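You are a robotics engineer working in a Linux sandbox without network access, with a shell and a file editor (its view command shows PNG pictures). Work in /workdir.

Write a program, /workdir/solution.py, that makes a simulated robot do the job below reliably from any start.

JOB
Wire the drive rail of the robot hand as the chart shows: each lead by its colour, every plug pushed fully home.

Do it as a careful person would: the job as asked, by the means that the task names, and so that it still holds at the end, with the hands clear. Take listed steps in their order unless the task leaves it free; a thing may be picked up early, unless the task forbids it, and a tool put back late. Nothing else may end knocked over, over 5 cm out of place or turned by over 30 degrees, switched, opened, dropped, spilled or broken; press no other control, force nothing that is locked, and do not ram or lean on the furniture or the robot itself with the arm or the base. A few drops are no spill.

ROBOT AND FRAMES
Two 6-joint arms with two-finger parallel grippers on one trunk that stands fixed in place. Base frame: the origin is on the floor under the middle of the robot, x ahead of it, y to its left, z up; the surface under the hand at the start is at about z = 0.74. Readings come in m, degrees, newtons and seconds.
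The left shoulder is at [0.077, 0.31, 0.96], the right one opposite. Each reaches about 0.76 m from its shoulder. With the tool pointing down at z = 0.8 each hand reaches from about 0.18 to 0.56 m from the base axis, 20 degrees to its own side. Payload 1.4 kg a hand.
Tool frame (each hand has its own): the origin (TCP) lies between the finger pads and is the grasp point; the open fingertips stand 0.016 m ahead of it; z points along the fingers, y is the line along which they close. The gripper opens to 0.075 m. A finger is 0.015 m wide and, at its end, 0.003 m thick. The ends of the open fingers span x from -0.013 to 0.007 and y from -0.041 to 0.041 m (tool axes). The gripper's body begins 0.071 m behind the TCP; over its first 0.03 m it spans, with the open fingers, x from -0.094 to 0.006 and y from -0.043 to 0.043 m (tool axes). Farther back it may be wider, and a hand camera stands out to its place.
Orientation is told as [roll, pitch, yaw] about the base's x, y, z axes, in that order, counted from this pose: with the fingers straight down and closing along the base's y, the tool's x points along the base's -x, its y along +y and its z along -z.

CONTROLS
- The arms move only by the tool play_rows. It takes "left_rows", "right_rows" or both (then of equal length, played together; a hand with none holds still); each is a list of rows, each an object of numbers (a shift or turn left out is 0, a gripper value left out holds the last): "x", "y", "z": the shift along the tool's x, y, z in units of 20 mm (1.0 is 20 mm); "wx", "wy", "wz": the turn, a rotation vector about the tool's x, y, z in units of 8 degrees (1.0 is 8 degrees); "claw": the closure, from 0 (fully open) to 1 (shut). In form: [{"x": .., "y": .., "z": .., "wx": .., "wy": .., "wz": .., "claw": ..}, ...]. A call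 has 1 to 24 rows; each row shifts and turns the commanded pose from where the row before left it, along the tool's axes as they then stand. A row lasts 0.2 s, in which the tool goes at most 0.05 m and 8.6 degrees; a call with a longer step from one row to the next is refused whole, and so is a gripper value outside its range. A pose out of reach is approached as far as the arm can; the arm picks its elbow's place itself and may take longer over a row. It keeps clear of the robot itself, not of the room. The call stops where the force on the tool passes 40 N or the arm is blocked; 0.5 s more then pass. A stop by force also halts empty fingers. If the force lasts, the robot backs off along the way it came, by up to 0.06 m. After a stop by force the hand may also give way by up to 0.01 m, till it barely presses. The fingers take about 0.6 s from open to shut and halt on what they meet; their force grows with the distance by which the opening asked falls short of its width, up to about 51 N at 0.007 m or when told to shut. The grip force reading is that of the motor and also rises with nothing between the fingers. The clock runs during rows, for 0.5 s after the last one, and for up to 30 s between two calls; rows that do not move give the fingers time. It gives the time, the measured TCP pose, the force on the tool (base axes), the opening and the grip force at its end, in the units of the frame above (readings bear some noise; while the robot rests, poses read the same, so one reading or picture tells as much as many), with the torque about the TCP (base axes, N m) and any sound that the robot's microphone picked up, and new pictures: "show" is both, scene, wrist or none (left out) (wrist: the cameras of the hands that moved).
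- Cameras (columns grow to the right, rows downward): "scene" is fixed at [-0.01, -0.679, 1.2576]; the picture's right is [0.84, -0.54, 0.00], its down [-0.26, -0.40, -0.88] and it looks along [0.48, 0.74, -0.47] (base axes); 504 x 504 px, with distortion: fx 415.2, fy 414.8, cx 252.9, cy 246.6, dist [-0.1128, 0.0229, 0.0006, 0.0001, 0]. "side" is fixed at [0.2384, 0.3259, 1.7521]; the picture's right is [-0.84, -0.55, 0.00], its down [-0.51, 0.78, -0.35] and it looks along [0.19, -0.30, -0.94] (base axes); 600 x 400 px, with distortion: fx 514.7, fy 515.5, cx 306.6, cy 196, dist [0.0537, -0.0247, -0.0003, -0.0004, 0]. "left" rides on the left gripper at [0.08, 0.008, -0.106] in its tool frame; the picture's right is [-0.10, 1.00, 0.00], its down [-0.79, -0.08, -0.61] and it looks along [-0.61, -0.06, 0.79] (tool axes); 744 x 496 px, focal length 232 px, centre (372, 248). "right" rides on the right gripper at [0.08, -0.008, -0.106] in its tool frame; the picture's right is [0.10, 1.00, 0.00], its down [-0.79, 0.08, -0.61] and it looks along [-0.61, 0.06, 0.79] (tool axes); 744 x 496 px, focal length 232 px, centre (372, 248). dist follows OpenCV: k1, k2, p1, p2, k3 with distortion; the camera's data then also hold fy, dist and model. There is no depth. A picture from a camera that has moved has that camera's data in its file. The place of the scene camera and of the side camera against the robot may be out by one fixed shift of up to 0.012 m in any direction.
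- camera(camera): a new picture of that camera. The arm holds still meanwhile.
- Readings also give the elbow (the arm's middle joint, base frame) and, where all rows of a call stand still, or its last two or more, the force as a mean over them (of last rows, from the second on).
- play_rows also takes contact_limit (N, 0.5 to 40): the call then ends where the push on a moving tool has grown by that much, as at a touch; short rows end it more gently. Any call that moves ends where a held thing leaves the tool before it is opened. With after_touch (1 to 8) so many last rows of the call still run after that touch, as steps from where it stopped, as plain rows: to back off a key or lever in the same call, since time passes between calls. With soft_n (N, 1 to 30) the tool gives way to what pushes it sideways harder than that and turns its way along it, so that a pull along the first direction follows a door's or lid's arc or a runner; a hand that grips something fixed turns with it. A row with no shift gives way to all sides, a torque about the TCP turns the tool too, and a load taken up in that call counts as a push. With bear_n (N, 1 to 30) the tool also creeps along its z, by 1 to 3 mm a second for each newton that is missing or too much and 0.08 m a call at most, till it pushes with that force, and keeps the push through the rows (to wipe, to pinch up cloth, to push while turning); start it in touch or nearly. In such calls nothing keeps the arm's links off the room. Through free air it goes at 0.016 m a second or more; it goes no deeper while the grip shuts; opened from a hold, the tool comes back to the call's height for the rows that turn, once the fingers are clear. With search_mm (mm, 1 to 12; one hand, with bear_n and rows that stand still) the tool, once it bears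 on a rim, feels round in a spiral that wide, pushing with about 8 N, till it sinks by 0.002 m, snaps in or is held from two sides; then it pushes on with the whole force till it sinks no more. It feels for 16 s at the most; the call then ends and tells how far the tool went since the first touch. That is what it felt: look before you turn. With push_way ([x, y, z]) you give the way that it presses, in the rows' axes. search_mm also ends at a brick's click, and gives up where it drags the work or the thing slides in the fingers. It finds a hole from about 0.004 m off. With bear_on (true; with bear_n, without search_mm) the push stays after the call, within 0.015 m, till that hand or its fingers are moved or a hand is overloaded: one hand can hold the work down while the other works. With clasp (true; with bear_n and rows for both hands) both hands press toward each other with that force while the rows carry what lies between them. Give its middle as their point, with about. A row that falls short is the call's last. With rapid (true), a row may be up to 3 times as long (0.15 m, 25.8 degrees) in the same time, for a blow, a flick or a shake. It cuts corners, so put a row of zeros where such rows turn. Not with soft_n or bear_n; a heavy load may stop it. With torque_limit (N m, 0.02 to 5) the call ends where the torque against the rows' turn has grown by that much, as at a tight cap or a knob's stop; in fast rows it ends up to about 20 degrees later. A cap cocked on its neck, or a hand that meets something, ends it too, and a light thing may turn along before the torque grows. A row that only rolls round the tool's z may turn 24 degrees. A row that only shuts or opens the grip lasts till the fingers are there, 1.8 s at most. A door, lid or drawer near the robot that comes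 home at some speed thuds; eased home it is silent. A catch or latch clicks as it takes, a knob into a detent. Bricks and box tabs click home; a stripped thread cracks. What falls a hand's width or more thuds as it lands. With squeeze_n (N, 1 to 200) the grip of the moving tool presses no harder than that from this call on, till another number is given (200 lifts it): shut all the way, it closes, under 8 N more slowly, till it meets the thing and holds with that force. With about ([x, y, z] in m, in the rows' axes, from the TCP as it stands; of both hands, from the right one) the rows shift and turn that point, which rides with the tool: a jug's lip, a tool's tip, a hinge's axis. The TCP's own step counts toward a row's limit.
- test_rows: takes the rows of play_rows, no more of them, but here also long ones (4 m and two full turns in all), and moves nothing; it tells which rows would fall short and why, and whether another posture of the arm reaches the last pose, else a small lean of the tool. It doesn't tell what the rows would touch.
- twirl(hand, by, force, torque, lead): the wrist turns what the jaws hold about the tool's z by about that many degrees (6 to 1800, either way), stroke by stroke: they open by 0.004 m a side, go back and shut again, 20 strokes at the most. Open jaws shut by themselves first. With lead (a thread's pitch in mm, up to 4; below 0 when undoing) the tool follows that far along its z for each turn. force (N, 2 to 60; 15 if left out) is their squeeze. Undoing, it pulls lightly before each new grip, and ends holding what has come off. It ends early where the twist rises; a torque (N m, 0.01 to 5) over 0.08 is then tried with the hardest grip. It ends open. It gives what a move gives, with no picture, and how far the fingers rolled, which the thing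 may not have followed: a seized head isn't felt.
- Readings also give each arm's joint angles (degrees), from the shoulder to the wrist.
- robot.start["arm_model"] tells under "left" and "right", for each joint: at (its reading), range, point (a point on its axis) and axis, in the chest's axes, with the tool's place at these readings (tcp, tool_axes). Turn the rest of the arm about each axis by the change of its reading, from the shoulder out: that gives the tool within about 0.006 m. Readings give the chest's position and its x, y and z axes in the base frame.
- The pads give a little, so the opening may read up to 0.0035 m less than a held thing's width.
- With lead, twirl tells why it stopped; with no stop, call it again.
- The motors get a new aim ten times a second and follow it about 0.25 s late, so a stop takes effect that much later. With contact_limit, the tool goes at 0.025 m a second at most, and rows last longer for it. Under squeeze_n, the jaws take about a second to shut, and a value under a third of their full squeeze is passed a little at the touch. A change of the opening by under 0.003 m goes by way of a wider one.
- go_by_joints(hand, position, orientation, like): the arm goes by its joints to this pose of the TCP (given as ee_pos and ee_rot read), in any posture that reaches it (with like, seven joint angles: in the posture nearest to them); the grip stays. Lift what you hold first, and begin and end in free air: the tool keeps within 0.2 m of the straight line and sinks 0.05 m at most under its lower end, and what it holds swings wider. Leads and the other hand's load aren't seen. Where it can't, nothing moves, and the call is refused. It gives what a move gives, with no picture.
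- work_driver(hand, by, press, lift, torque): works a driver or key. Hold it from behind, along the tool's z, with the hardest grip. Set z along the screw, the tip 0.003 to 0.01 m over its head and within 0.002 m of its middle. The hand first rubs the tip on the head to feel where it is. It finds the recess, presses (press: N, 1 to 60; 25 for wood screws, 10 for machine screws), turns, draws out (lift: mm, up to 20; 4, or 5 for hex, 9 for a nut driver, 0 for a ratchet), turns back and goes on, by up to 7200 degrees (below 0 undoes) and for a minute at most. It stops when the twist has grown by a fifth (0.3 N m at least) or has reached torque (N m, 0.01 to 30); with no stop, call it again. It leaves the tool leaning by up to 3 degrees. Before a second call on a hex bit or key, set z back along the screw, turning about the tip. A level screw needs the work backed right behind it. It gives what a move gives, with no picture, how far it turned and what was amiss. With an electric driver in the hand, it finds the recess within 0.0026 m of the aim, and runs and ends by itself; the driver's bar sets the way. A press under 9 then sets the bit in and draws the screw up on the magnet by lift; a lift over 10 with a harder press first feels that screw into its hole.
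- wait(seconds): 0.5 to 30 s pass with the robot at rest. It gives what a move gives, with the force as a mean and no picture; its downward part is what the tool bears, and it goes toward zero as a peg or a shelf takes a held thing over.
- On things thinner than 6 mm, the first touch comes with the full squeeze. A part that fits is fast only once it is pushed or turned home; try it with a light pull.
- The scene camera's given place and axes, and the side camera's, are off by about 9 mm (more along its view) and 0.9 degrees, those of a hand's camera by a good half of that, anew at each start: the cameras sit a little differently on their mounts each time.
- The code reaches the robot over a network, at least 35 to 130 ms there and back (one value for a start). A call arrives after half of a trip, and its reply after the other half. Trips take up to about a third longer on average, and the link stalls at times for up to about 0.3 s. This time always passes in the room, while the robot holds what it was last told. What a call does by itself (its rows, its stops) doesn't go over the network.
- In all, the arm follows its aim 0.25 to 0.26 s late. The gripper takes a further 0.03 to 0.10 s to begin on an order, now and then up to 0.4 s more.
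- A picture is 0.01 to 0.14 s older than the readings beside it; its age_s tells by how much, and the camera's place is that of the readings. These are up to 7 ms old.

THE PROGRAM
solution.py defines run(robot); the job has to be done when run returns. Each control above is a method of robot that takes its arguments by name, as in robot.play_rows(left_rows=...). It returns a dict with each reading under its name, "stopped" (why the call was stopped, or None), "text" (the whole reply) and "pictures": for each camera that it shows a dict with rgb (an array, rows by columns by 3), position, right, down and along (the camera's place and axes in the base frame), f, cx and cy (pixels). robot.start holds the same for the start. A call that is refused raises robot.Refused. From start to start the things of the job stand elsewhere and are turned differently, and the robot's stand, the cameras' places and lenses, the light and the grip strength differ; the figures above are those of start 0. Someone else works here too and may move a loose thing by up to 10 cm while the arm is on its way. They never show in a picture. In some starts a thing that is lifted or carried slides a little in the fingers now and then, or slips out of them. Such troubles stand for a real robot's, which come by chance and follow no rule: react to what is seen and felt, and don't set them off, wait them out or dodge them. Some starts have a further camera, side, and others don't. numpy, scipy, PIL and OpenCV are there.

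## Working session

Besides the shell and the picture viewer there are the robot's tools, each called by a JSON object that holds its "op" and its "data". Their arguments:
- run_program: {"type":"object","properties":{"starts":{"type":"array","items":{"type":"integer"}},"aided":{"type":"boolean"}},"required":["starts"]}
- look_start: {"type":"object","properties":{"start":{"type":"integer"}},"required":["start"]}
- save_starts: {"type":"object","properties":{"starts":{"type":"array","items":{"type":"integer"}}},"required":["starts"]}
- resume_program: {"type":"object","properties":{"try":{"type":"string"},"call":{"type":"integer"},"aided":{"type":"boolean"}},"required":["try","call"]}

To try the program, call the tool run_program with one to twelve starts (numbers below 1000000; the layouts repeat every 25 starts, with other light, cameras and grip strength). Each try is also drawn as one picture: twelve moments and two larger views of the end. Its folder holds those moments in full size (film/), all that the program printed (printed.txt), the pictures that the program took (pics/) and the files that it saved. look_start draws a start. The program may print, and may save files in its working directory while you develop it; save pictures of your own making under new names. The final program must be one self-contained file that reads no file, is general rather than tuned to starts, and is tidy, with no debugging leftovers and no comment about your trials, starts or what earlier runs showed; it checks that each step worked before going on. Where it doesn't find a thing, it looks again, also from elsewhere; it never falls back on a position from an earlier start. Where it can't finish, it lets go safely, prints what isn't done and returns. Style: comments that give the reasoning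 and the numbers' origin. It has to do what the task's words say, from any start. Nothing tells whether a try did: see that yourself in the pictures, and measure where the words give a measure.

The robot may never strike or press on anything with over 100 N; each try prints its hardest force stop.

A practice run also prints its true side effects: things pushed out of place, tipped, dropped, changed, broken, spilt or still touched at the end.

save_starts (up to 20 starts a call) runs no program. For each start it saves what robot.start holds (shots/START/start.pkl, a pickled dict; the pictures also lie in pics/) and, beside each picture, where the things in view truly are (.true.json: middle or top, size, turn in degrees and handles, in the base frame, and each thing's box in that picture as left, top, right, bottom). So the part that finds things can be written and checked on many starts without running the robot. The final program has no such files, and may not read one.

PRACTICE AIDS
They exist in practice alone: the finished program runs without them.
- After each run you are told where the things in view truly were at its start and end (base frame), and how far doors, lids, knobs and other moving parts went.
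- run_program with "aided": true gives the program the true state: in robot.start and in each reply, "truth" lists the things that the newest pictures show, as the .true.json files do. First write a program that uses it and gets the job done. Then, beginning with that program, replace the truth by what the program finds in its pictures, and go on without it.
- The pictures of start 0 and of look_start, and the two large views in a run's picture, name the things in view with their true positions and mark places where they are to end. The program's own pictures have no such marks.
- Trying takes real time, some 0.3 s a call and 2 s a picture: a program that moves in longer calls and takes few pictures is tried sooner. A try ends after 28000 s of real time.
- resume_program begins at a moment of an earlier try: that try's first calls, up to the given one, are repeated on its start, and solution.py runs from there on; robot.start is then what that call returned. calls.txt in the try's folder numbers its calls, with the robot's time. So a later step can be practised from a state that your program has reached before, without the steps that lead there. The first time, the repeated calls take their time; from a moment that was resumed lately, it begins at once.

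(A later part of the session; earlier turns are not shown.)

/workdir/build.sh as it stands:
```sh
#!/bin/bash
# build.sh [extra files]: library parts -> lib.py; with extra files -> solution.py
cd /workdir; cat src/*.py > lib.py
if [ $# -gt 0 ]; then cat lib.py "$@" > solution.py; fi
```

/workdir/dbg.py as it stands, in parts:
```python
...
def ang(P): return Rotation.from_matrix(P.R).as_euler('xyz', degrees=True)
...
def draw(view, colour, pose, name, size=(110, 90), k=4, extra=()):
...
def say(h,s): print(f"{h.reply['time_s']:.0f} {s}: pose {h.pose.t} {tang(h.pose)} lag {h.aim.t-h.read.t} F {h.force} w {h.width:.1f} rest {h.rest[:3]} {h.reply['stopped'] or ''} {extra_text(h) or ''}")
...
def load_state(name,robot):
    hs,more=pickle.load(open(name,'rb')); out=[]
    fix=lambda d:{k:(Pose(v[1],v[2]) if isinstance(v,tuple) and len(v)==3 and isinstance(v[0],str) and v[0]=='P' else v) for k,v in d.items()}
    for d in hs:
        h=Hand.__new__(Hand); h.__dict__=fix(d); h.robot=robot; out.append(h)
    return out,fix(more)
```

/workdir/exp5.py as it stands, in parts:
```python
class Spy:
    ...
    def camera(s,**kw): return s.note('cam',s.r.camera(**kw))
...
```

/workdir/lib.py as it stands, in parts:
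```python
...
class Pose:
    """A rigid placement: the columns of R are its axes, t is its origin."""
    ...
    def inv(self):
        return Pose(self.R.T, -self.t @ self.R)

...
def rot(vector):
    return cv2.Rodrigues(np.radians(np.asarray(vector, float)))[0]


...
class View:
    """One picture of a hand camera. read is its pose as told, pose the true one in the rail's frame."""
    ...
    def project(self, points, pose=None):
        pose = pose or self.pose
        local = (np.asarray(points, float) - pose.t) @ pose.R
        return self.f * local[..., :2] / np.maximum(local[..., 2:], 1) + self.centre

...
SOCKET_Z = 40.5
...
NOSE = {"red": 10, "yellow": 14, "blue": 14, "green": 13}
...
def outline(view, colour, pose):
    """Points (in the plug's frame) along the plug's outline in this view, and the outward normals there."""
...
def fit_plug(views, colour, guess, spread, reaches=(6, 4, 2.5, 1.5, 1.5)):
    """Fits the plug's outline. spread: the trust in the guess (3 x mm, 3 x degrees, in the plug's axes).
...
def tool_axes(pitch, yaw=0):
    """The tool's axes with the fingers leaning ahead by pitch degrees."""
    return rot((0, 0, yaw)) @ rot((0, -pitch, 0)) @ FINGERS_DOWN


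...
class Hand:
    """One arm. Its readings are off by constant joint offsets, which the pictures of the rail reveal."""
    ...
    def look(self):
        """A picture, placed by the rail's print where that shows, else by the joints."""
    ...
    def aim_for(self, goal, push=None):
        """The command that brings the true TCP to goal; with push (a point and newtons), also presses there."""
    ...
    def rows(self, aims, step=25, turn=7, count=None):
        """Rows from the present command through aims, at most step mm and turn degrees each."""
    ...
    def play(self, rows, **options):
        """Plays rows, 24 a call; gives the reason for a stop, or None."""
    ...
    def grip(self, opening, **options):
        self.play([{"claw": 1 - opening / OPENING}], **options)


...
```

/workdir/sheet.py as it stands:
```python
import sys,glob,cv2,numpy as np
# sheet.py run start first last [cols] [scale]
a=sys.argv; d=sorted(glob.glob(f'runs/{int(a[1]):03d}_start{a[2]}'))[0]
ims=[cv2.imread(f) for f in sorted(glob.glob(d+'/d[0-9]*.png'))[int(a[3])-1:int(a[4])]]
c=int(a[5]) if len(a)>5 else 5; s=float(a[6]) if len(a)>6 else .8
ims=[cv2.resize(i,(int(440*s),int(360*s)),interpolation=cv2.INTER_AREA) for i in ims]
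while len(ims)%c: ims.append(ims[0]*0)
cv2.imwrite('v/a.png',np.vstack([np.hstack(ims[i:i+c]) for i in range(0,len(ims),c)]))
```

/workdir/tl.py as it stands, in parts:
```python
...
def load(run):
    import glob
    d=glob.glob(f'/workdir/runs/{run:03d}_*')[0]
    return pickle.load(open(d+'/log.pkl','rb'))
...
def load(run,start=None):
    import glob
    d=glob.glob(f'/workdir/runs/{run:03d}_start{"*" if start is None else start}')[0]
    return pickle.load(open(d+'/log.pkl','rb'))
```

```bash
cd /workdir; cat runs/009_start4/printed.txt | head -48; python3 sheet.py 9 4 1 25 5 0.8
```

```text
25 hover: pose [ -81.1 -289.3   42.1] [  0.1 -34.9   5.6] lag [ 0.5  0.1 -0.5] F [ 1.7 -0.1  1.1] w 30.5 rest [ 2.4  0.9 -0.3]  
26 low: pose [ -87.1 -284.9   23.2] [ -0.1 -34.9   5.7] lag [ 0.9 -0.4 -0.3] F [-0.1 -0.4  2.8] w 30.5 rest [ 2.9  0.7 -0.1]  
 plug [ -61.9 -282.6    7.9] [-0.  -2.1  5.7] 0.9882352941176471 32
27 down: pose [ -87.3 -284.6   18.1] [  0.  -34.9   5.7] lag [ 1.3 -0.4  0. ] F [-0.9  0.8  2.7] w 30.5 rest [ 2.9  0.7 -0.1]  
 heel [ -83.1 -284.1    1.5]
 plug [ -61.7 -281.8   20.9] [-0.1 -3.4  5.3] 0.8023255813953488 31
35 near: pose [ -43.8 -291.9   49.5] [ -0.  -31.5   0.5] lag [ 0.2 -0.  -0.1] F [-4.7  2.5  1.5] w 12.2 rest [1.  0.2 0.3]  
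35 near: pose [ -43.8 -291.9   49.5] [ -0.  -31.5   0.5] lag [ 0.2 -0.  -0.1] F [-4.7  2.5  1.5] w 12.2 rest [1.  0.2 0.4]  
     tip [-4.4 -0.1 -2.7] [-0.3 -0.2  0.1] fit [-4.3  0.5 -2.4] [-0.3 -1.   0.4] 0.87 24
37 x-1: pose [ -39.9 -292.3   50.8] [ -0.1 -31.7   0.6] lag [-0.6  0.1 -1.2] F [-5.   1.8  0.2] w 12.2 rest [ 0.8 -0.1  0.7]  
     tip [-0.5 -0.5 -1.3] [-0.3 -0.4  0.1] fit [-0.4  0.1 -1.5] [-0.4 -0.6  0.5] 0.92 22
38 F1: pose [ -38.6 -292.2   50.2] [ -0.2 -31.3   0.7] lag [2.5 0.5 0.3] F [ 1.2 -0.7  0.9] w 12.2 rest [1.1 0.4 0.6]  
     tip [ 0.7 -0.3 -2.2] [-0.4 -0.   0.1] fit [ 0.8  0.3 -2.2] [-0.5 -1.1  0.7] 0.88 21
40 F2: pose [ -38.6 -292.2   50.2] [ -0.2 -31.3   0.7] lag [ 4.6 -0.9  1.7] F [-4.7  1.8  0.5] w 12.2 rest [0.7 0.1 0.5]  
     tip [ 0.7 -0.4 -2.2] [-0.4 -0.   0.2] fit [ 0.8  0.4 -2.4] [-0.5 -0.8  0.7] 0.88 21
41 z-2.5: pose [ -38.5 -292.2   50.2] [ -0.1 -31.2   0.6] lag [ 5.5 -0.7  2. ] F [-5.6  1.9  0.3] w 12.2 rest [ 0.6 -0.   0.4]  
     tip [ 0.8 -0.3 -2.2] [-0.3  0.   0.1] fit [ 0.9  0.1 -2.2] [-0.3 -0.6  0.3] 0.88 22
42 z-2.0: pose [ -38.6 -291.9   50.2] [ -0.2 -31.1   0.6] lag [ 5.5 -0.9  2.5] F [-4.8  0.6 -0.9] w 12.2 rest [ 0.4 -0.1  0.2]  
     tip [ 0.7 -0.1 -2.2] [-0.4  0.2  0.1] fit [ 0.9  0.5 -2.3] [-0.4 -0.4  0.7] 0.87 22
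44 z-1.5: pose [ -38.7 -292.1   50.4] [ -0.1 -31.1   0.5] lag [ 5.9 -0.4  2.8] F [-2.5  0.9 -2.4] w 12.2 rest [ 0.4  0.  -0. ]  
     tip [ 0.6 -0.3 -2.1] [-0.4  0.2 -0. ] fit [ 0.8  0.3 -2.1] [-0.4 -0.3  0.6] 0.93 21
45 z-1.0: pose [ -38.7 -291.9   51. ] [ -0.1 -31.1   0.5] lag [ 5.7 -0.5  3.3] F [-1.6  1.1 -3.2] w 12.2 rest [0.5 0.2 0.2]  
     tip [ 0.6 -0.2 -1.5] [-0.3  0.2  0. ] fit [ 0.7  0.3 -1.7] [-0.4 -0.5  0.4] 0.83 21
47 z-0.5: pose [ -38.8 -291.9   50.9] [ -0.  -31.1   0.5] lag [ 5.7 -0.7  3.5] F [-1.5  0.9 -1.7] w 12.2 rest [0.4 0.3 0.2]  
     tip [ 0.5 -0.1 -1.5] [-0.3  0.1  0.1] fit [ 0.7  0.4 -1.5] [-0.4 -0.9  0.6] 0.94 21
48 z0.0: pose [ -38.7 -291.9   51.1] [ -0.  -31.1   0.5] lag [ 5.6 -0.8  3.8] F [-1.7  0.9 -2. ] w 12.2 rest [0.5 0.3 0.2]  
     tip [ 0.6 -0.1 -1.3] [-0.3  0.2  0.1] fit [ 0.7  0.5 -1.6] [-0.3 -0.6  0.8] 0.88 21
50 z0.5: pose [ -38.6 -291.9   51.5] [ -0.  -31.1   0.5] lag [ 5.6 -0.8  3.6] F [-0.4 -0.7 -2.1] w 12.2 rest [ 0.5  0.3 -0.1]  
     tip [ 0.6 -0.1 -1. ] [-0.3  0.2  0.1] fit [ 0.8  0.4 -1. ] [-0.3 -0.2  0.5] 0.91 21
51 z1.0: pose [ -38.3 -292.4   52.9] [ -0.1 -31.2   0.6] lag [ 5.1 -0.5  3.4] F [-1.9  0.5 -2.3] w 12.2 rest [0.3 0.  0.2]  
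     tip [ 1.  -0.6  0.5] [-0.3  0.   0.1] fit [1.2 0.1 0.5] [-0.4 -0.2  0.7] 0.92 21
52 z1.5: pose [ -36.5 -292.7   54. ] [ -0.  -31.5   0.6] lag [ 4.2 -0.2  2.8] F [-4.2  2.3 -1.6] w 12.2 rest [ 0.6 -0.2  0.3]  
     tip [ 2.8 -0.8  1.7] [-0.3 -0.2  0.2] fit [2.9 0.1 1.5] [-0.3 -0.2  0.8] 0.87 21
54 F2: pose [ -35.4 -292.3   54. ] [  0.  -31.4   0.5] lag [ 5.9 -0.5  1.4] F [-7.4  2.1  1.2] w 12.2 rest [ 0.3 -0.1  0.6]  
     tip [ 4.  -0.4  1.7] [-0.2 -0.1  0.1] fit [ 4.2 -0.1  1.8] [-0.3 -0.9  0.3] 0.78 21
56 F4: pose [ -34.3 -292.6   54.4] [ -0.  -31.2   0.4] lag [11.9 -1.3  3.4] F [-7.3  1.4  2.1] w 12.2 rest [ 0.2 -0.3  0.6]  
     tip [ 5.  -0.8  2. ] [-0.2  0.   0. ] fit [5.  0.3 3. ] [-0.3 -2.7  0.8] 0.80 20
57 F4: pose [ -32.6 -292.2   54.1] [ -0.  -31.3   0.6] lag [11.3 -1.3  4. ] F [-6.8  2.   2.8] w 12.2 rest [ 0.2 -0.4  0.6]  
     tip [ 6.7 -0.3  1.7] [-0.2 -0.   0.1] fit [6.8 0.2 2.6] [-0.3 -2.2  0.8] 0.88 19
58 F6: pose [ -31.5 -292.2   53.7] [ -0.2 -31.2   0.5] lag [17.2 -2.   6.6] F [-9.8  3.5  3.5] w 12.2 rest [-0.2 -0.2  0.4]  
     tip [ 7.8 -0.5  1.3] [-0.4  0.1 -0. ] fit [7.9 0.1 2.1] [-0.5 -1.2  0.5] 0.85 17
60 F6: pose [ -31.5 -292.3   53.9] [  0.1 -30.9   0.4] lag [18.5 -2.3  6.9] F [-7.1 -1.4  3.4] w 12.2 rest [-0.5 -0.6  0.3]  
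     tip [ 7.7 -0.5  1.2] [-0.1  0.4 -0. ] fit [7.8 0.2 1.9] [-0.2 -0.7  0.5] 0.85 17
62 F8: pose [ -31.  -292.4   54.3] [ -0.1 -30.9   0.4] lag [23.7 -2.7  9.7] F [-7.9 -0.6  5.2] w 12.2 rest [-0.7 -0.6  0.7]  
     tip [ 8.2 -0.7  1.7] [-0.3  0.4 -0.1] fit [8.2 0.3 1.7] [-0.3 -0.5  0.5] 0.91 17
63 F10: pose [ -30.5 -292.2   54.1] [ -0.2 -30.9   0.5] lag [29.3 -3.  12.5] F [-12.8   3.3   3.3] w 12.2 rest [-1.1 -0.3  0.5]  
     tip [ 8.7 -0.5  1.5] [-0.4  0.4 -0. ] fit [8.9 0.1 1.6] [-0.4 -0.4  0.3] 0.76 17
65 F12: pose [ -30.  -292.5   53.9] [ -0.2 -30.9   0.5] lag [34.5 -4.1 16. ] F [-6.7 -2.3  4.1] w 12.2 rest [-1.7 -0.8  0.2]  
```

View /workdir/v/a.png

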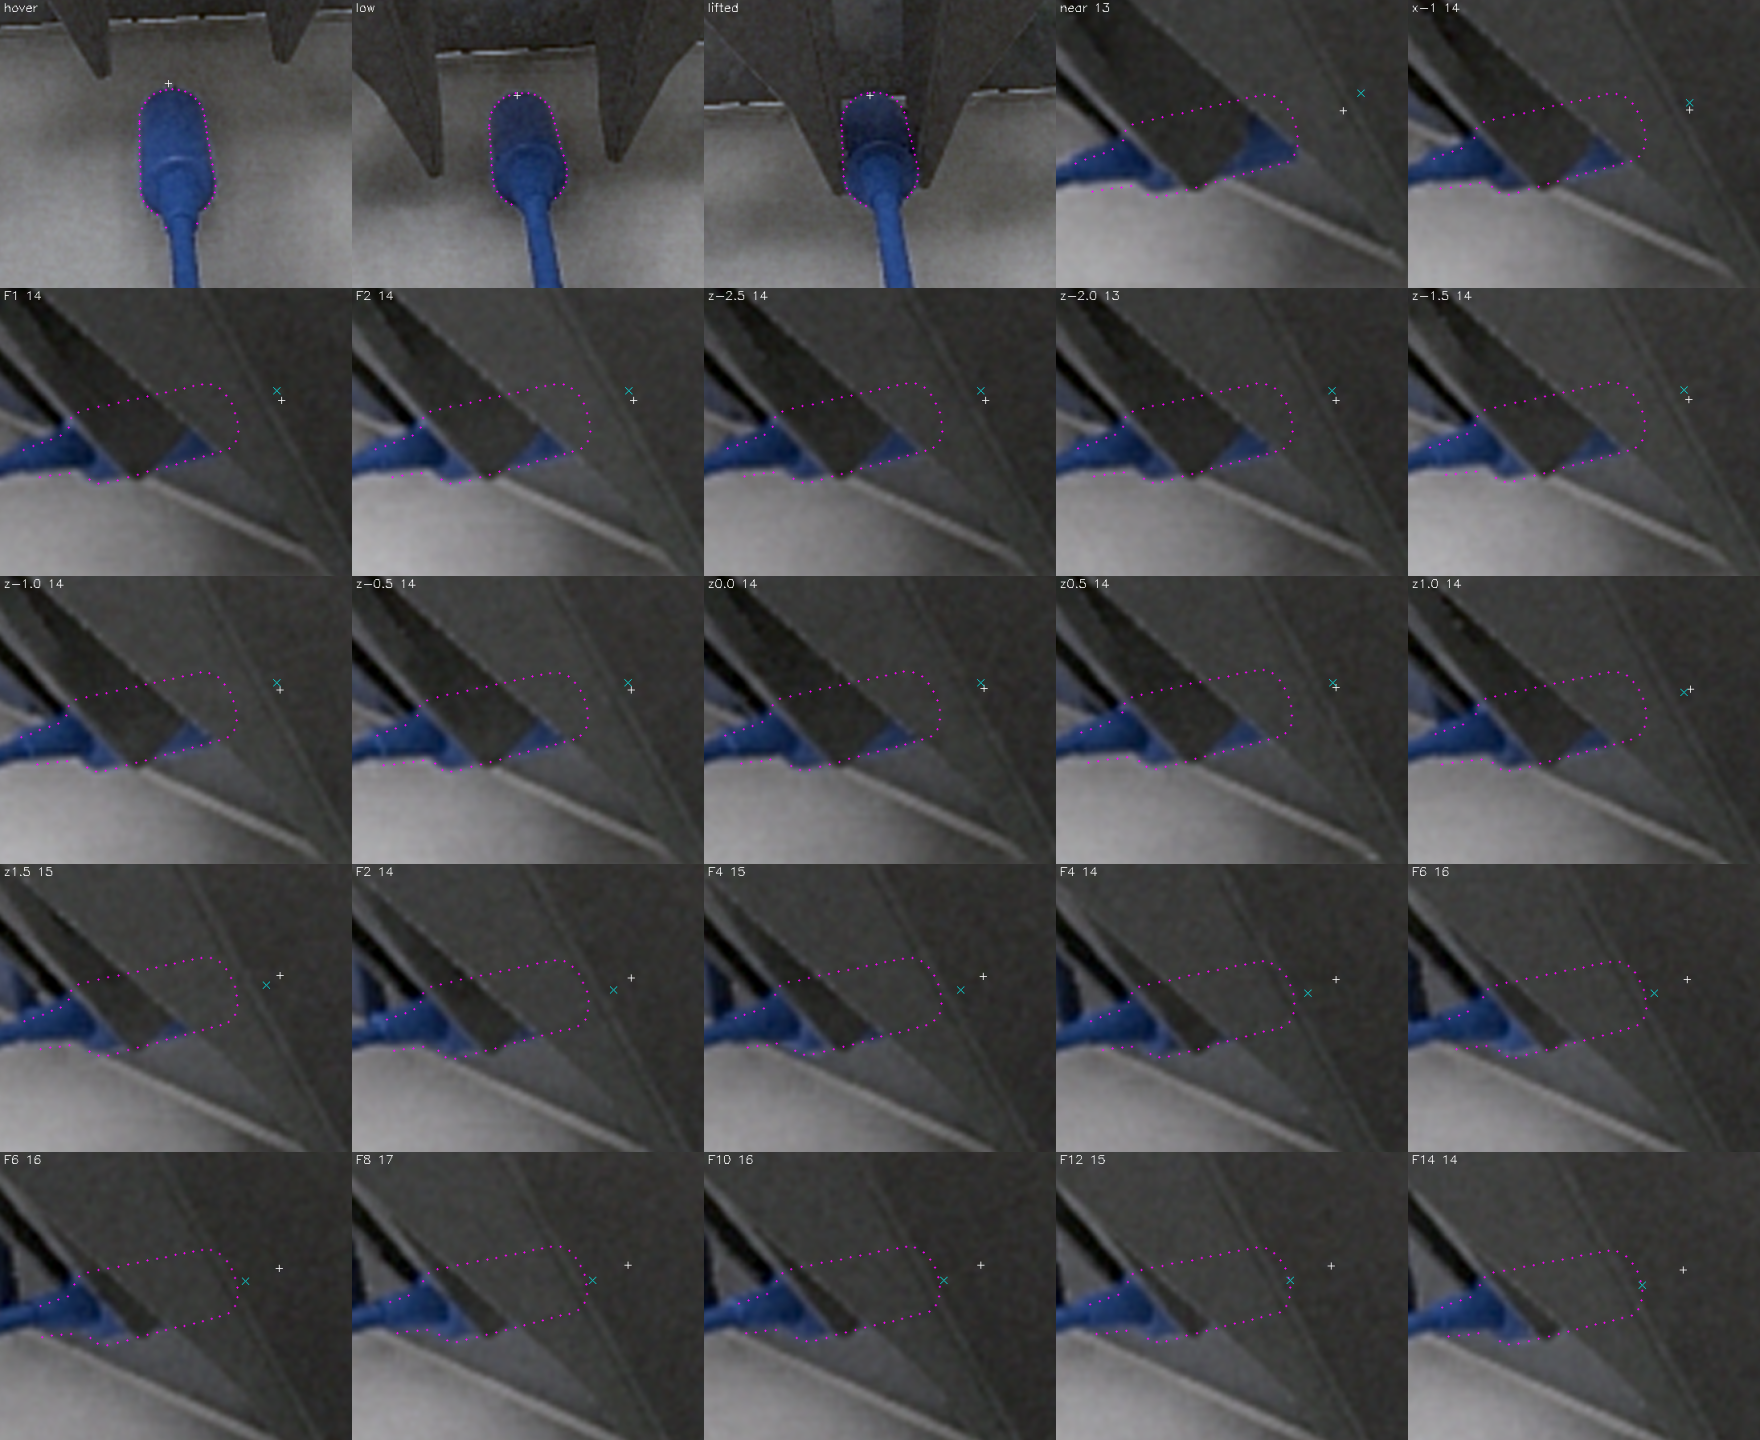

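```bash
cd /workdir && sed -n 14,26p runs/009_start4/calls.txt; cp runs/009_start4/state.pkl state9.pkl; cat > exp7.py <<'EOF'
def run(robot):
    (L,R),m=load_state('/workdir/state9.pkl',robot); held=m['held']; colour,u='blue',292; h=L
    print(held.t,ang(Pose(tool_axes(35))*held))
    held=held*Pose(t=(-13,0,0))*Pose(rot((0,3.4,0)))*Pose(t=(13,0,0))
    at=lambda x,y=0,z=0: Pose(t=(x-NOSE[colour],-u+y,SOCKET_Z+z))*held.inv()
    R.grip(0)
    def show(name,obs=True):
        v=h.look(); p=h.pose*held; p2,sh=fit_plug([v],colour,p,(.7,1,1.5,1,4,1),(3,2,1.5,1.5))
        tr=[(t['centre'],t['tilt'],t['yaw']) for t in h.reply.get('truth',[]) if t['name']=='blue plug' and t['centre'][2]>.76]
        say(h,name); print('     tip',p([NOSE[colour],0,0])-[0,-u,SOCKET_Z],ang(p),'fit',p2([NOSE[colour],0,0])-[0,-u,SOCKET_Z],ang(p2),f'{sh:.2f}',v.agree,tr)
        if obs: o=R.look(); draw(o,colour,p,name+f' {o.agree}',size=(73,60),k=6,extra=[(0,-u,SOCKET_Z)])
    def press(x,y,z,F,name,obs=True):
        h.play(h.rows([h.aim_for(at(x,y,z),((x,-u+y,SOCKET_Z+z),(F,0,0)))],step=4)+[{}]); show(name,obs)
    press(-4,0,-2,0,'near'); press(-1,0,-2,0,'x-1');  press(0,0,-2,2,'F2')
    for z in np.arange(-1,2.6,.5):
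        x=(h.pose*held)([NOSE[colour],0,0])[0]
        if x>2.5: break
        press(x,0,z,2,f'z{z}',False)
    for F in (2,4,4,4,6,6,8,8,10,12,14,17,20):
        x,y,z=(h.pose*held)([NOSE[colour],0,0])-[0,-u,SOCKET_Z]
        press(min(x+1.5,NOSE[colour]+1),y/2,z,F,f'F{F}')
    press(x,y,z,0,'relax'); h.grip(20); show('open')
EOF
./build.sh dbg.py exp7.py
```

```text
14 28.9 s play_rows
15 28.9 s camera
16 30.5 s play_rows
17 30.6 s camera
18 34.1 s play_rows
19 34.1 s camera
20 35.0 s play_rows
21 35.1 s camera
22 35.3 s camera
23 35.6 s camera
24 36.7 s play_rows
25 36.7 s camera
26 36.9 s camera
```

{"op": "resume_program", "data": {"try": "009_start4", "call": 21, "aided": true}}

```text
start 4: the program ran to its end; ended at 70 s after 59 calls; force stops 0; side effects: none; picture: runs/010_start4/film.png
truly, at the start (base frame, m): red lead middle [0.348, 0.41, 0.743]; red plug middle [0.456, 0.429, 0.747], turned -93.0 degrees; red plug middle [0.453, 0.381, 0.747], turned -93.0 degrees; yellow lead middle [0.275, 0.216, 0.743]; yellow plug middle [0.374, 0.248, 0.747], turned -85.0 degrees; yellow plug middle [0.378, 0.201, 0.747], turned -85.0 degrees; blue lead middle [0.325, 0.116, 0.743]; blue plug middle [0.418, 0.149, 0.747], turned -85.0 degrees; blue plug middle [0.422, 0.101, 0.747], turned -84.0 degrees; green lead middle [0.354, 0.034, 0.743]; green plug middle [0.441, 0.048, 0.747], turned -97.0 degrees; green plug middle [0.436, 0.001, 0.747], turned -97.0 degrees; green lead middle [0.282, -0.083, 0.743]; green plug middle [0.368, -0.062, 0.747], turned -92.0 degrees; green plug middle [0.366, -0.11, 0.747], turned -92.0 degrees; green lead middle [0.326, -0.185, 0.743]
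truly, at the end (base frame, m): red lead middle [0.348, 0.41, 0.743]; red plug middle [0.456, 0.429, 0.747], turned -93.0 degrees; red plug middle [0.453, 0.381, 0.747], turned -93.0 degrees; yellow lead middle [0.275, 0.216, 0.743]; yellow plug middle [0.374, 0.248, 0.747], turned -85.0 degrees; yellow plug middle [0.378, 0.201, 0.747], turned -85.0 degrees; blue lead middle [0.375, 0.094, 0.755]; blue plug middle [0.437, 0.167, 0.747], turned -62.0 degrees; blue plug middle [0.484, 0.093, 0.78], turned -90.0 degrees; green lead middle [0.354, 0.034, 0.743]; green plug middle [0.441, 0.048, 0.747], turned -97.0 degrees; green plug middle [0.436, 0.001, 0.747], turned -97.0 degrees; green lead middle [0.282, -0.083, 0.743]; green plug middle [0.368, -0.062, 0.747], turned -92.0 degrees; green plug middle [0.366, -0.11, 0.747], turned -92.0 degrees; green lead middle [0.326, -0.185, 0.743]
4.7 -292.5   52. ] [ -0.2 -34.4   0.6] lag [17.4 -1.8  8.9] F [-7.6  2.1  1.4] w 12.2 rest [-0.3 -0.4  0.4]  
     tip [ 5.2 -0.7  0.3] [-0.4  0.2  0. ] fit [5.3 0.1 2. ] [-0.4 -3.8  0.6] 0.81 24 [([0.475, 0.093, 0.78], 89, -90.0)]
53 F8: pose [ -32.2 -292.5   51.8] [ -0.3 -34.5   0.8] lag [20.3 -2.6 11.5] F [-9.1  1.9 -0.9] w 12.2 rest [-0.5 -0.3 -0. ]  
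     tip [ 7.8 -0.6  0.1] [-0.5  0.1  0.2] fit [7.8 0.2 2.6] [-0.6 -4.8  1. ] 0.91 24 [([0.477, 0.093, 0.78], 90, -89.0)]
55 F8: pose [ -31.6 -292.4   52. ] [ -0.4 -34.4   0.8] lag [22.3 -2.4 12. ] F [-7.6  2.5  0.3] w 12.2 rest [-0.5 -0.2  0. ]  
     tip [ 8.4 -0.6  0.2] [-0.5  0.2  0.2] fit [8.3 0.2 2. ] [-0.6 -3.7  0.8] 0.86 23 [([0.478, 0.093, 0.78], 89, -89.0)]
56 F10: pose [ -31.1 -292.1   52.2] [ -0.4 -34.3   0.7] lag [27.  -3.8 15.1] F [-8.6 -2.2  0.9] w 12.2 rest [-1.1 -0.5  0. ]  
     tip [ 8.8 -0.4  0.3] [-0.6  0.4  0.1] fit [8.9 0.1 1.8] [-0.6 -3.1  0.5] 0.87 22 [([0.479, 0.093, 0.78], 89, -90.0)]
58 F12: pose [ -30.7 -292.5   52.4] [ -0.7 -34.1   0.8] lag [32.6 -3.7 18.3] F [-8.3 -1.3  1.2] w 12.2 rest [-1.6 -0.7 -0. ]  
     tip [ 9.2 -0.8  0.4] [-0.8  0.5 -0. ] fit [9.2 0.1 2. ] [-0.9 -3.6  0.6] 0.95 22 [([0.479, 0.093, 0.78], 89, -90.0)]
60 F14: pose [ -29.7 -292.2   52.5] [ -0.6 -34.1   0.6] lag [37.6 -4.1 21.8] F [-10.4   0.6  -0.3] w 12.2 rest [-1.7 -0.4 -0.2]  
     tip [10.1 -0.6  0.5] [-0.7  0.6 -0.2] fit [10.1 -0.1  1.9] [-0.7 -3.5  0.2] 0.84 21 [([0.48, 0.093, 0.78], 89, -90.0)]
61 F17: pose [ -27.  -292.1   52.2] [ -0.5 -34.4   0.8] lag [42.8 -4.8 27.6] F [-15.1   2.2  -0.5] w 12.2 rest [-2.3 -0.3 -0.5]  ['heard: snap']
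     tip [13.  -0.4  0.3] [-0.6  0.3  0.1] fit [12.9  0.2  1.9] [-0.7 -3.5  0.7] 0.86 22 [([0.482, 0.093, 0.78], 89, -90.0)]
63 F20: pose [ -25.5 -292.2   52.1] [ -0.7 -34.3   0.8] lag [50.8 -5.3 33.6] F [-19.    1.9  -2. ] w 12.2 rest [-3.  -0.4 -0.8]  
     tip [14.5 -0.5  0.3] [-0.8  0.4  0. ] fit [14.5  0.2  1.7] [-0.9 -3.   0.6] 0.90 22 [([0.484, 0.093, 0.78], 89, -90.0)]
68 relax: pose [ -25.4 -292.3   52. ] [ -0.8 -34.4   0.8] lag [2.7 1.6 2.1] F [ 1.6 -3.  -0.3] w 12.2 rest [0.9 0.1 0.3]  
     tip [14.6 -0.7  0.2] [-0.9  0.3 -0.1] fit [14.5  0.1  1.7] [-0.9 -3.2  0.4] 0.88 22 [([0.484, 0.093, 0.78], 89, -90.0)]
69 open: pose [ -23.9 -290.6   53.7] [ -0.1 -34.7   0.9] lag [1.5 0.7 0.4] F [-2.3  0.8  0.2] w 20.4 rest [1.2 0.7 0.1]  
     tip [16.1  1.4  2.1] [-0.3 -0.1  0.4] fit [15.2  0.5  1.5] [-0.2 -3.6  0.7] 0.68 20 [([0.484, 0.093, 0.78], 90, -90.0)]
```

```bash
cd /workdir; cat runs/010_start4/printed.txt | head -28; python3 sheet.py 10 4 1 20 5 0.8
```

```text
[-15.5  -0.4  23.3] [-0.2 -3.7 -0.4]
38 near: pose [ -44.6 -289.7   46.5] [  0.1 -33.9   0.8] lag [ 1.5 -0.4  2.2] F [ 4.3 -2.4 -2.4] w 12.2 rest [ 1.9  1.4 -0.2]  
     tip [-4.8  2.4 -5.7] [-0.2  0.8  0.4] fit [-4.8  3.1 -3.5] [-0.3 -4.   1.1] 0.84 28 [([0.465, 0.096, 0.775], 89, -89.0)]
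39 x-1: pose [ -41.  -291.8   49.8] [ -0.4 -34.4   1. ] lag [0.  0.3 0.2] F [-1.1  0.6 -0.3] w 12.2 rest [1.9 1.6 0.3]  
     tip [-1.   0.1 -2. ] [-0.5  0.3  0.3] fit [-0.9  0.4 -0.5] [-0.6 -3.7  0.8] 0.87 27 [([0.468, 0.093, 0.778], 90, -89.0)]
41 F2: pose [ -38.4 -293.2   51.8] [ -0.2 -35.2   0.7] lag [ 3.1 -0.7  0.6] F [-3.2  2.8  0.2] w 12.2 rest [1.2 0.9 0.2]  
     tip [ 1.7 -1.4  0.5] [-0.4 -0.5  0.1] fit [ 1.8 -0.7  1.5] [-0.5 -4.1  0.5] 0.87 27 [([0.471, 0.092, 0.78], 90, -90.0)]
42 z-1.0: pose [ -38.  -292.6   52.2] [ -0.  -35.    0.4] lag [ 4.4 -1.4  1.4] F [-5.   1.9  0.1] w 12.2 rest [ 0.5 -0.2  0.2]  
     tip [ 2.1 -0.8  0.8] [-0.2 -0.3 -0.1] fit [ 2.1 -0.1  1.9] [-0.3 -3.6  0.4] 0.86 25 [([0.472, 0.093, 0.78], 90, -90.0)]
43 z-0.5: pose [ -37.5 -292.1   51.7] [  0.1 -35.    0.4] lag [ 4.9 -0.4  2.1] F [-5.2  2.7  0.3] w 12.2 rest [0.5 0.1 0.1]  
     tip [ 2.6 -0.3  0.3] [-0.1 -0.3  0. ] fit [2.6 0.2 1.7] [-0.2 -3.9  0.6] 0.87 26 [([0.472, 0.093, 0.78], 90, -90.0)]
44 F2: pose [ -37.3 -292.2   52.1] [  0.2 -34.7   0.3] lag [ 6.6 -0.8  2.6] F [-6.4  2.3 -1.1] w 12.2 rest [ 0.4 -0.   0.1]  
     tip [ 2.7 -0.4  0.5] [-0.1 -0.1 -0. ] fit [2.7 0.1 2. ] [-0.1 -3.9  0.5] 0.85 26 [([0.472, 0.093, 0.78], 90, -90.0)]
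46 F4: pose [ -36.4 -292.3   52. ] [ -0.1 -34.5   0.4] lag [11.2 -1.3  5.9] F [-3.7  0.6 -0.3] w 12.2 rest [0.2 0.1 0.1]  
     tip [ 3.5 -0.5  0.2] [-0.3  0.2 -0.1] fit [ 3.5 -0.1  1.5] [-0.4 -3.1  0.2] 0.72 25 [([0.473, 0.093, 0.78], 90, -90.0)]
47 F4: pose [ -36.4 -292.2   52. ] [ -0.1 -34.5   0.4] lag [12.1 -1.4  5.8] F [-4.8  2.6  0.9] w 12.2 rest [0.1 0.1 0.2]  
     tip [ 3.6 -0.5  0.2] [-0.3  0.2 -0.1] fit [ 3.6 -0.1  1.7] [-0.3 -3.1  0.1] 0.76 26 [([0.473, 0.093, 0.78], 90, -90.0)]
49 F4: pose [ -35.7 -292.6   52. ] [  0.1 -34.5   0.4] lag [11.7 -1.3  5.7] F [-7.6  2.9  0.5] w 12.2 rest [ 0.2 -0.1  0.3]  
     tip [ 4.3 -0.8  0.3] [-0.1  0.2  0. ] fit [ 4.3 -0.1  1.9] [-0.1 -3.6  0.3] 0.74 25 [([0.474, 0.093, 0.78], 90, -90.0)]
50 F6: pose [ -35.1 -292.4   52. ] [ -0.2 -34.3   0.6] lag [16.4 -2.5  8.5] F [-6.7 -1.   0.6] w 12.2 rest [-0.4 -0.4  0.2]  
     tip [ 4.9 -0.6  0.1] [-0.3  0.3  0.1] fit [4.8 0.1 1.9] [-0.4 -3.4  0.5] 0.79 25 [([0.475, 0.093, 0.78], 89, -90.0)]
52 F6: pose [ -34.7 -292.5   52. ] [ -0.2 -34.4   0.6] lag [17.4 -1.8  8.9] F [-7.6  2.1  1.4] w 12.2 rest [-0.3 -0.4  0.4]  
     tip [ 5.2 -0.7  0.3] [-0.4  0.2  0. ] fit [5.3 0.1 2. ] [-0.4 -3.8  0.6] 0.81 24 [([0.475, 0.093, 0.78], 89, -90.0)]
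53 F8: pose [ -32.2 -292.5   51.8] [ -0.3 -34.5   0.8] lag [20.3 -2.6 11.5] F [-9.1  1.9 -0.9] w 12.2 rest [-0.5 -0.3 -0. ]  
     tip [ 7.8 -0.6  0.1] [-0.5  0.1  0.2] fit [7.8 0.2 2.6] [-0.6 -4.8  1. ] 0.91 24 [([0.477, 0.093, 0.78], 90, -89.0)]
55 F8: pose [ -31.6 -292.4   52. ] [ -0.4 -34.4   0.8] lag [22.3 -2.4 12. ] F [-7.6  2.5  0.3] w 12.2 rest [-0.5 -0.2  0. ]  
     tip [ 8.4 -0.6  0.2] [-0.5  0.2  0.2] fit [8.3 0.2 2. ] [-0.6 -3.7  0.8] 0.86 23 [([0.478, 0.093, 0.78], 89, -89.0)]
56 F10: pose [ -31.1 -292.1   52.2] [ -0.4 -34.3   0.7] lag [27.  -3.8 15.1] F [-8.6 -2.2  0.9] w 12.2 rest [-1.1 -0.5  0. ]  
```

View /workdir/v/a.png

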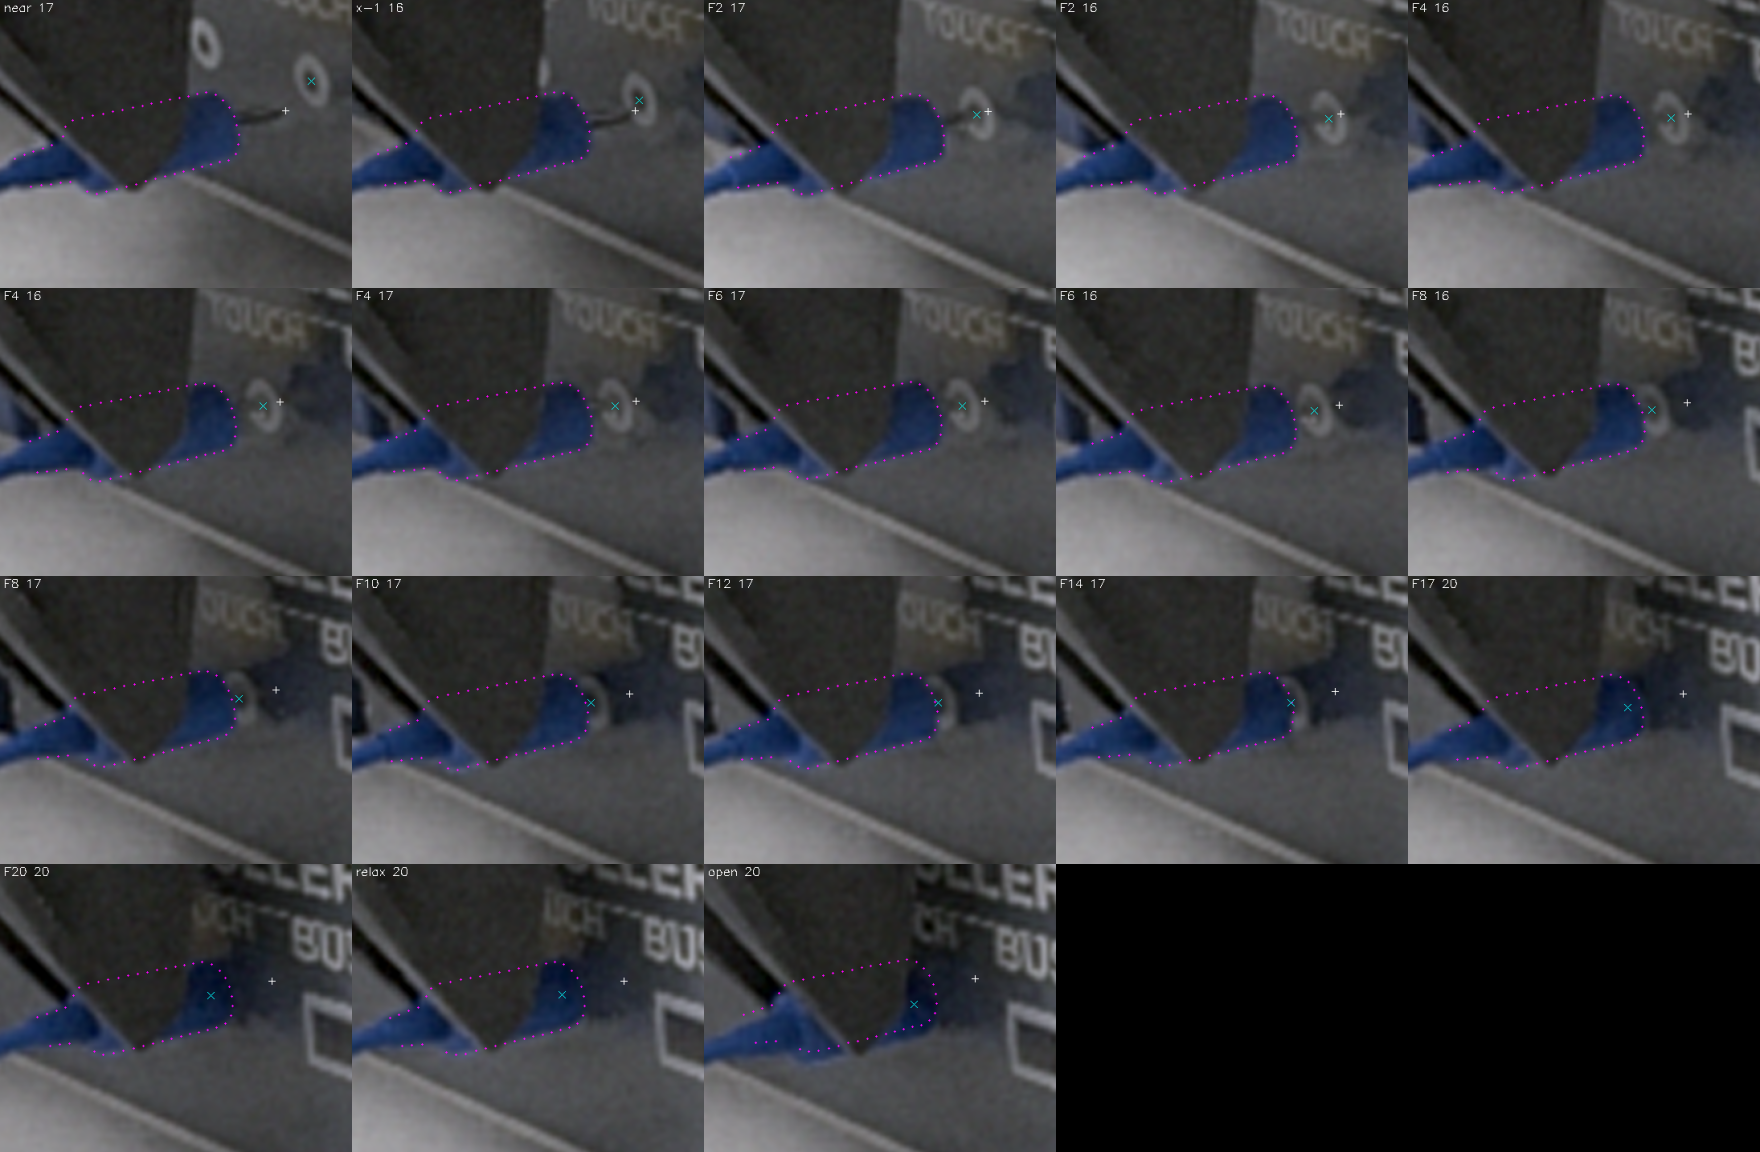

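```bash
cd /workdir
ls runs/009_start4/pics | head -50; cat runs/009_start4/pics/*0_left.json | head -30
```

```text
000_left.json
000_left.png
000_right.json
000_right.png
000_scene.json
000_scene.png
000_side.json
000_side.png
001_left.json
001_left.png
001_right.json
001_right.png
002_left.json
002_left.png
002_right.json
002_right.png
004_left.json
004_left.png
004_right.json
004_right.png
005_left.json
005_left.png
005_right.json
005_right.png
006_left.json
006_left.png
006_right.json
006_right.png
008_left.json
008_left.png
008_right.json
008_right.png
012_left.json
012_left.png
014_left.json
014_left.png
019_left.json
019_left.png
021_left.json
021_left.png
024_right.json
024_right.png
026_left.json
026_left.png
027_left.json
027_left.png
028_right.json
028_right.png
030_left.json
030_left.png
{"position": [0.2046, 0.1852, 1.1276], "right": [0.1018, 0.9948, 0.0025], "down": [0.7838, -0.0818, 0.6156], "along": [0.6126, -0.0606, -0.788], "f": 231.6, "cx": 372.0, "cy": 248.0, "age_s": 0.031}{"position": [0.3318, 0.0976, 0.8396], "right": [0.0709, 0.9974, 0.0104], "down": [0.3415, -0.034, 0.9392], "along": [0.9372, -0.0631, -0.3431], "f": 231.6, "cx": 372.0, "cy": 248.0, "age_s": 0.053}{"position": [0.3335, 0.0978, 0.8404], "right": [0.0706, 0.9974, 0.0098], "down": [0.3465, -0.0337, 0.9374], "along": [0.9354, -0.0628, -0.348], "f": 231.6, "cx": 372.0, "cy": 248.0, "age_s": 0.027}{"position": [0.3338, 0.0979, 0.8412], "right": [0.0732, 0.9973, 0.0095], "down": [0.3479, -0.0344, 0.9369], "along": [0.9346, -0.0653, -0.3495], "f": 231.6, "cx": 372.0, "cy": 248.0, "age_s": 0.035}
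```

```bash
cd /workdir && cat > m17.py <<'EOF'
from lib import *
import json
exec(open('dbg.py').read())
(L,R),m=load_state('state9.pkl',None); held=m['held']
flat=held*Pose(t=(-13,0,0))*Pose(rot((0,3.4,0)))*Pose(t=(13,0,0))
ims=[]
for n in ('014','019','021','027'):
    j=json.load(open(f'runs/009_start4/pics/{n}_left.json')); j['rgb']=cv2.imread(f'runs/009_start4/pics/{n}_left.png')[...,::-1]
    v=View(j,L.white); v.pose=L.lens
    k=14; c=v.project(flat([-13,0,0])).astype(int)
    im=np.clip((v.rgb/255)**.7*330,0,255).astype(np.uint8)[c[1]-26:c[1]+26,c[0]-16:c[0]+16]
    im=cv2.resize(im,None,fx=k,fy=k,interpolation=cv2.INTER_NEAREST)
    if n!='014':
      for p in v.project(flat(outline(v,'blue',flat)[0])): cv2.circle(im,tuple(np.round((p-c+[16,26])*k+(k-1)/2).astype(int)),1,(255,0,255),-1)
    ims.append(im[::-1,::-1,::-1])
cv2.imwrite('v/a.png',np.hstack(ims))
EOF
python3 m17.py
```

```text
(no output)
```

View /workdir/v/a.png

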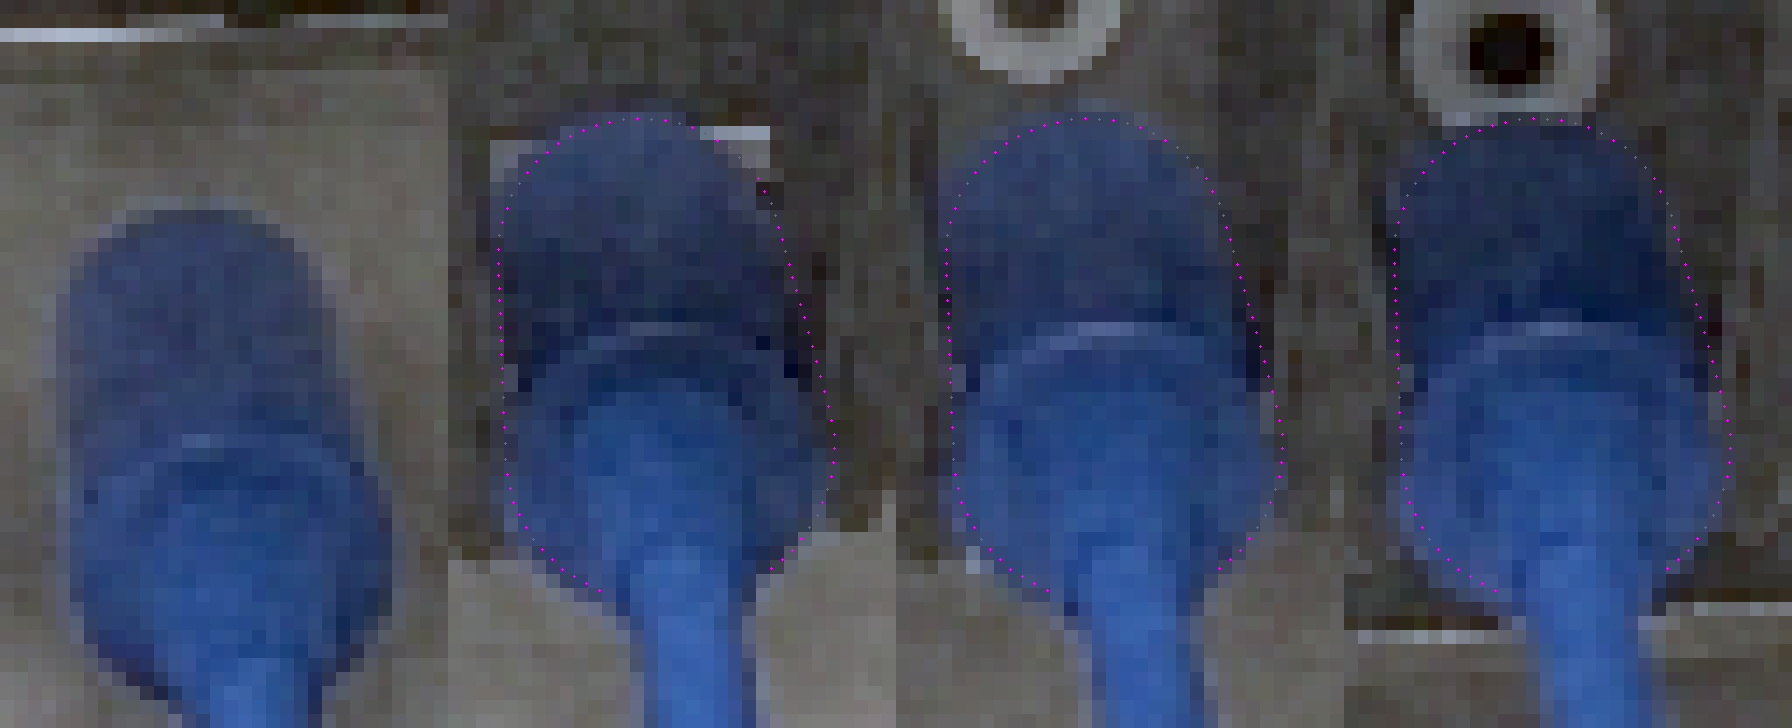

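```bash
cd /workdir && ls runs/010_start4/pics | tail -4; python3 -c "
import cv2,glob,numpy as np
a=cv2.imread(sorted(glob.glob('runs/010_start4/pics/*right.png'))[-1])[::-1,::-1]
b=cv2.imread(sorted(glob.glob('runs/010_start4/pics/*left.png'))[-1])[::-1,::-1]
im=np.hstack([a,b]); im=np.clip((im/255)**.7*300,0,255).astype(np.uint8)
cv2.imwrite('v/a.png',cv2.resize(im,None,fx=1.25,fy=1.25,interpolation=cv2.INTER_CUBIC))"; ls runs/010_start4/film
```

```text
091_left.json
091_left.png
092_right.json
092_right.png
00_0s.png
01_11s.png
02_18s.png
03_23s.png
04_29s.png
05_34s.png
06_44s.png
07_50s.png
08_56s.png
09_62s.png
10_68s.png
11_70s.png
```

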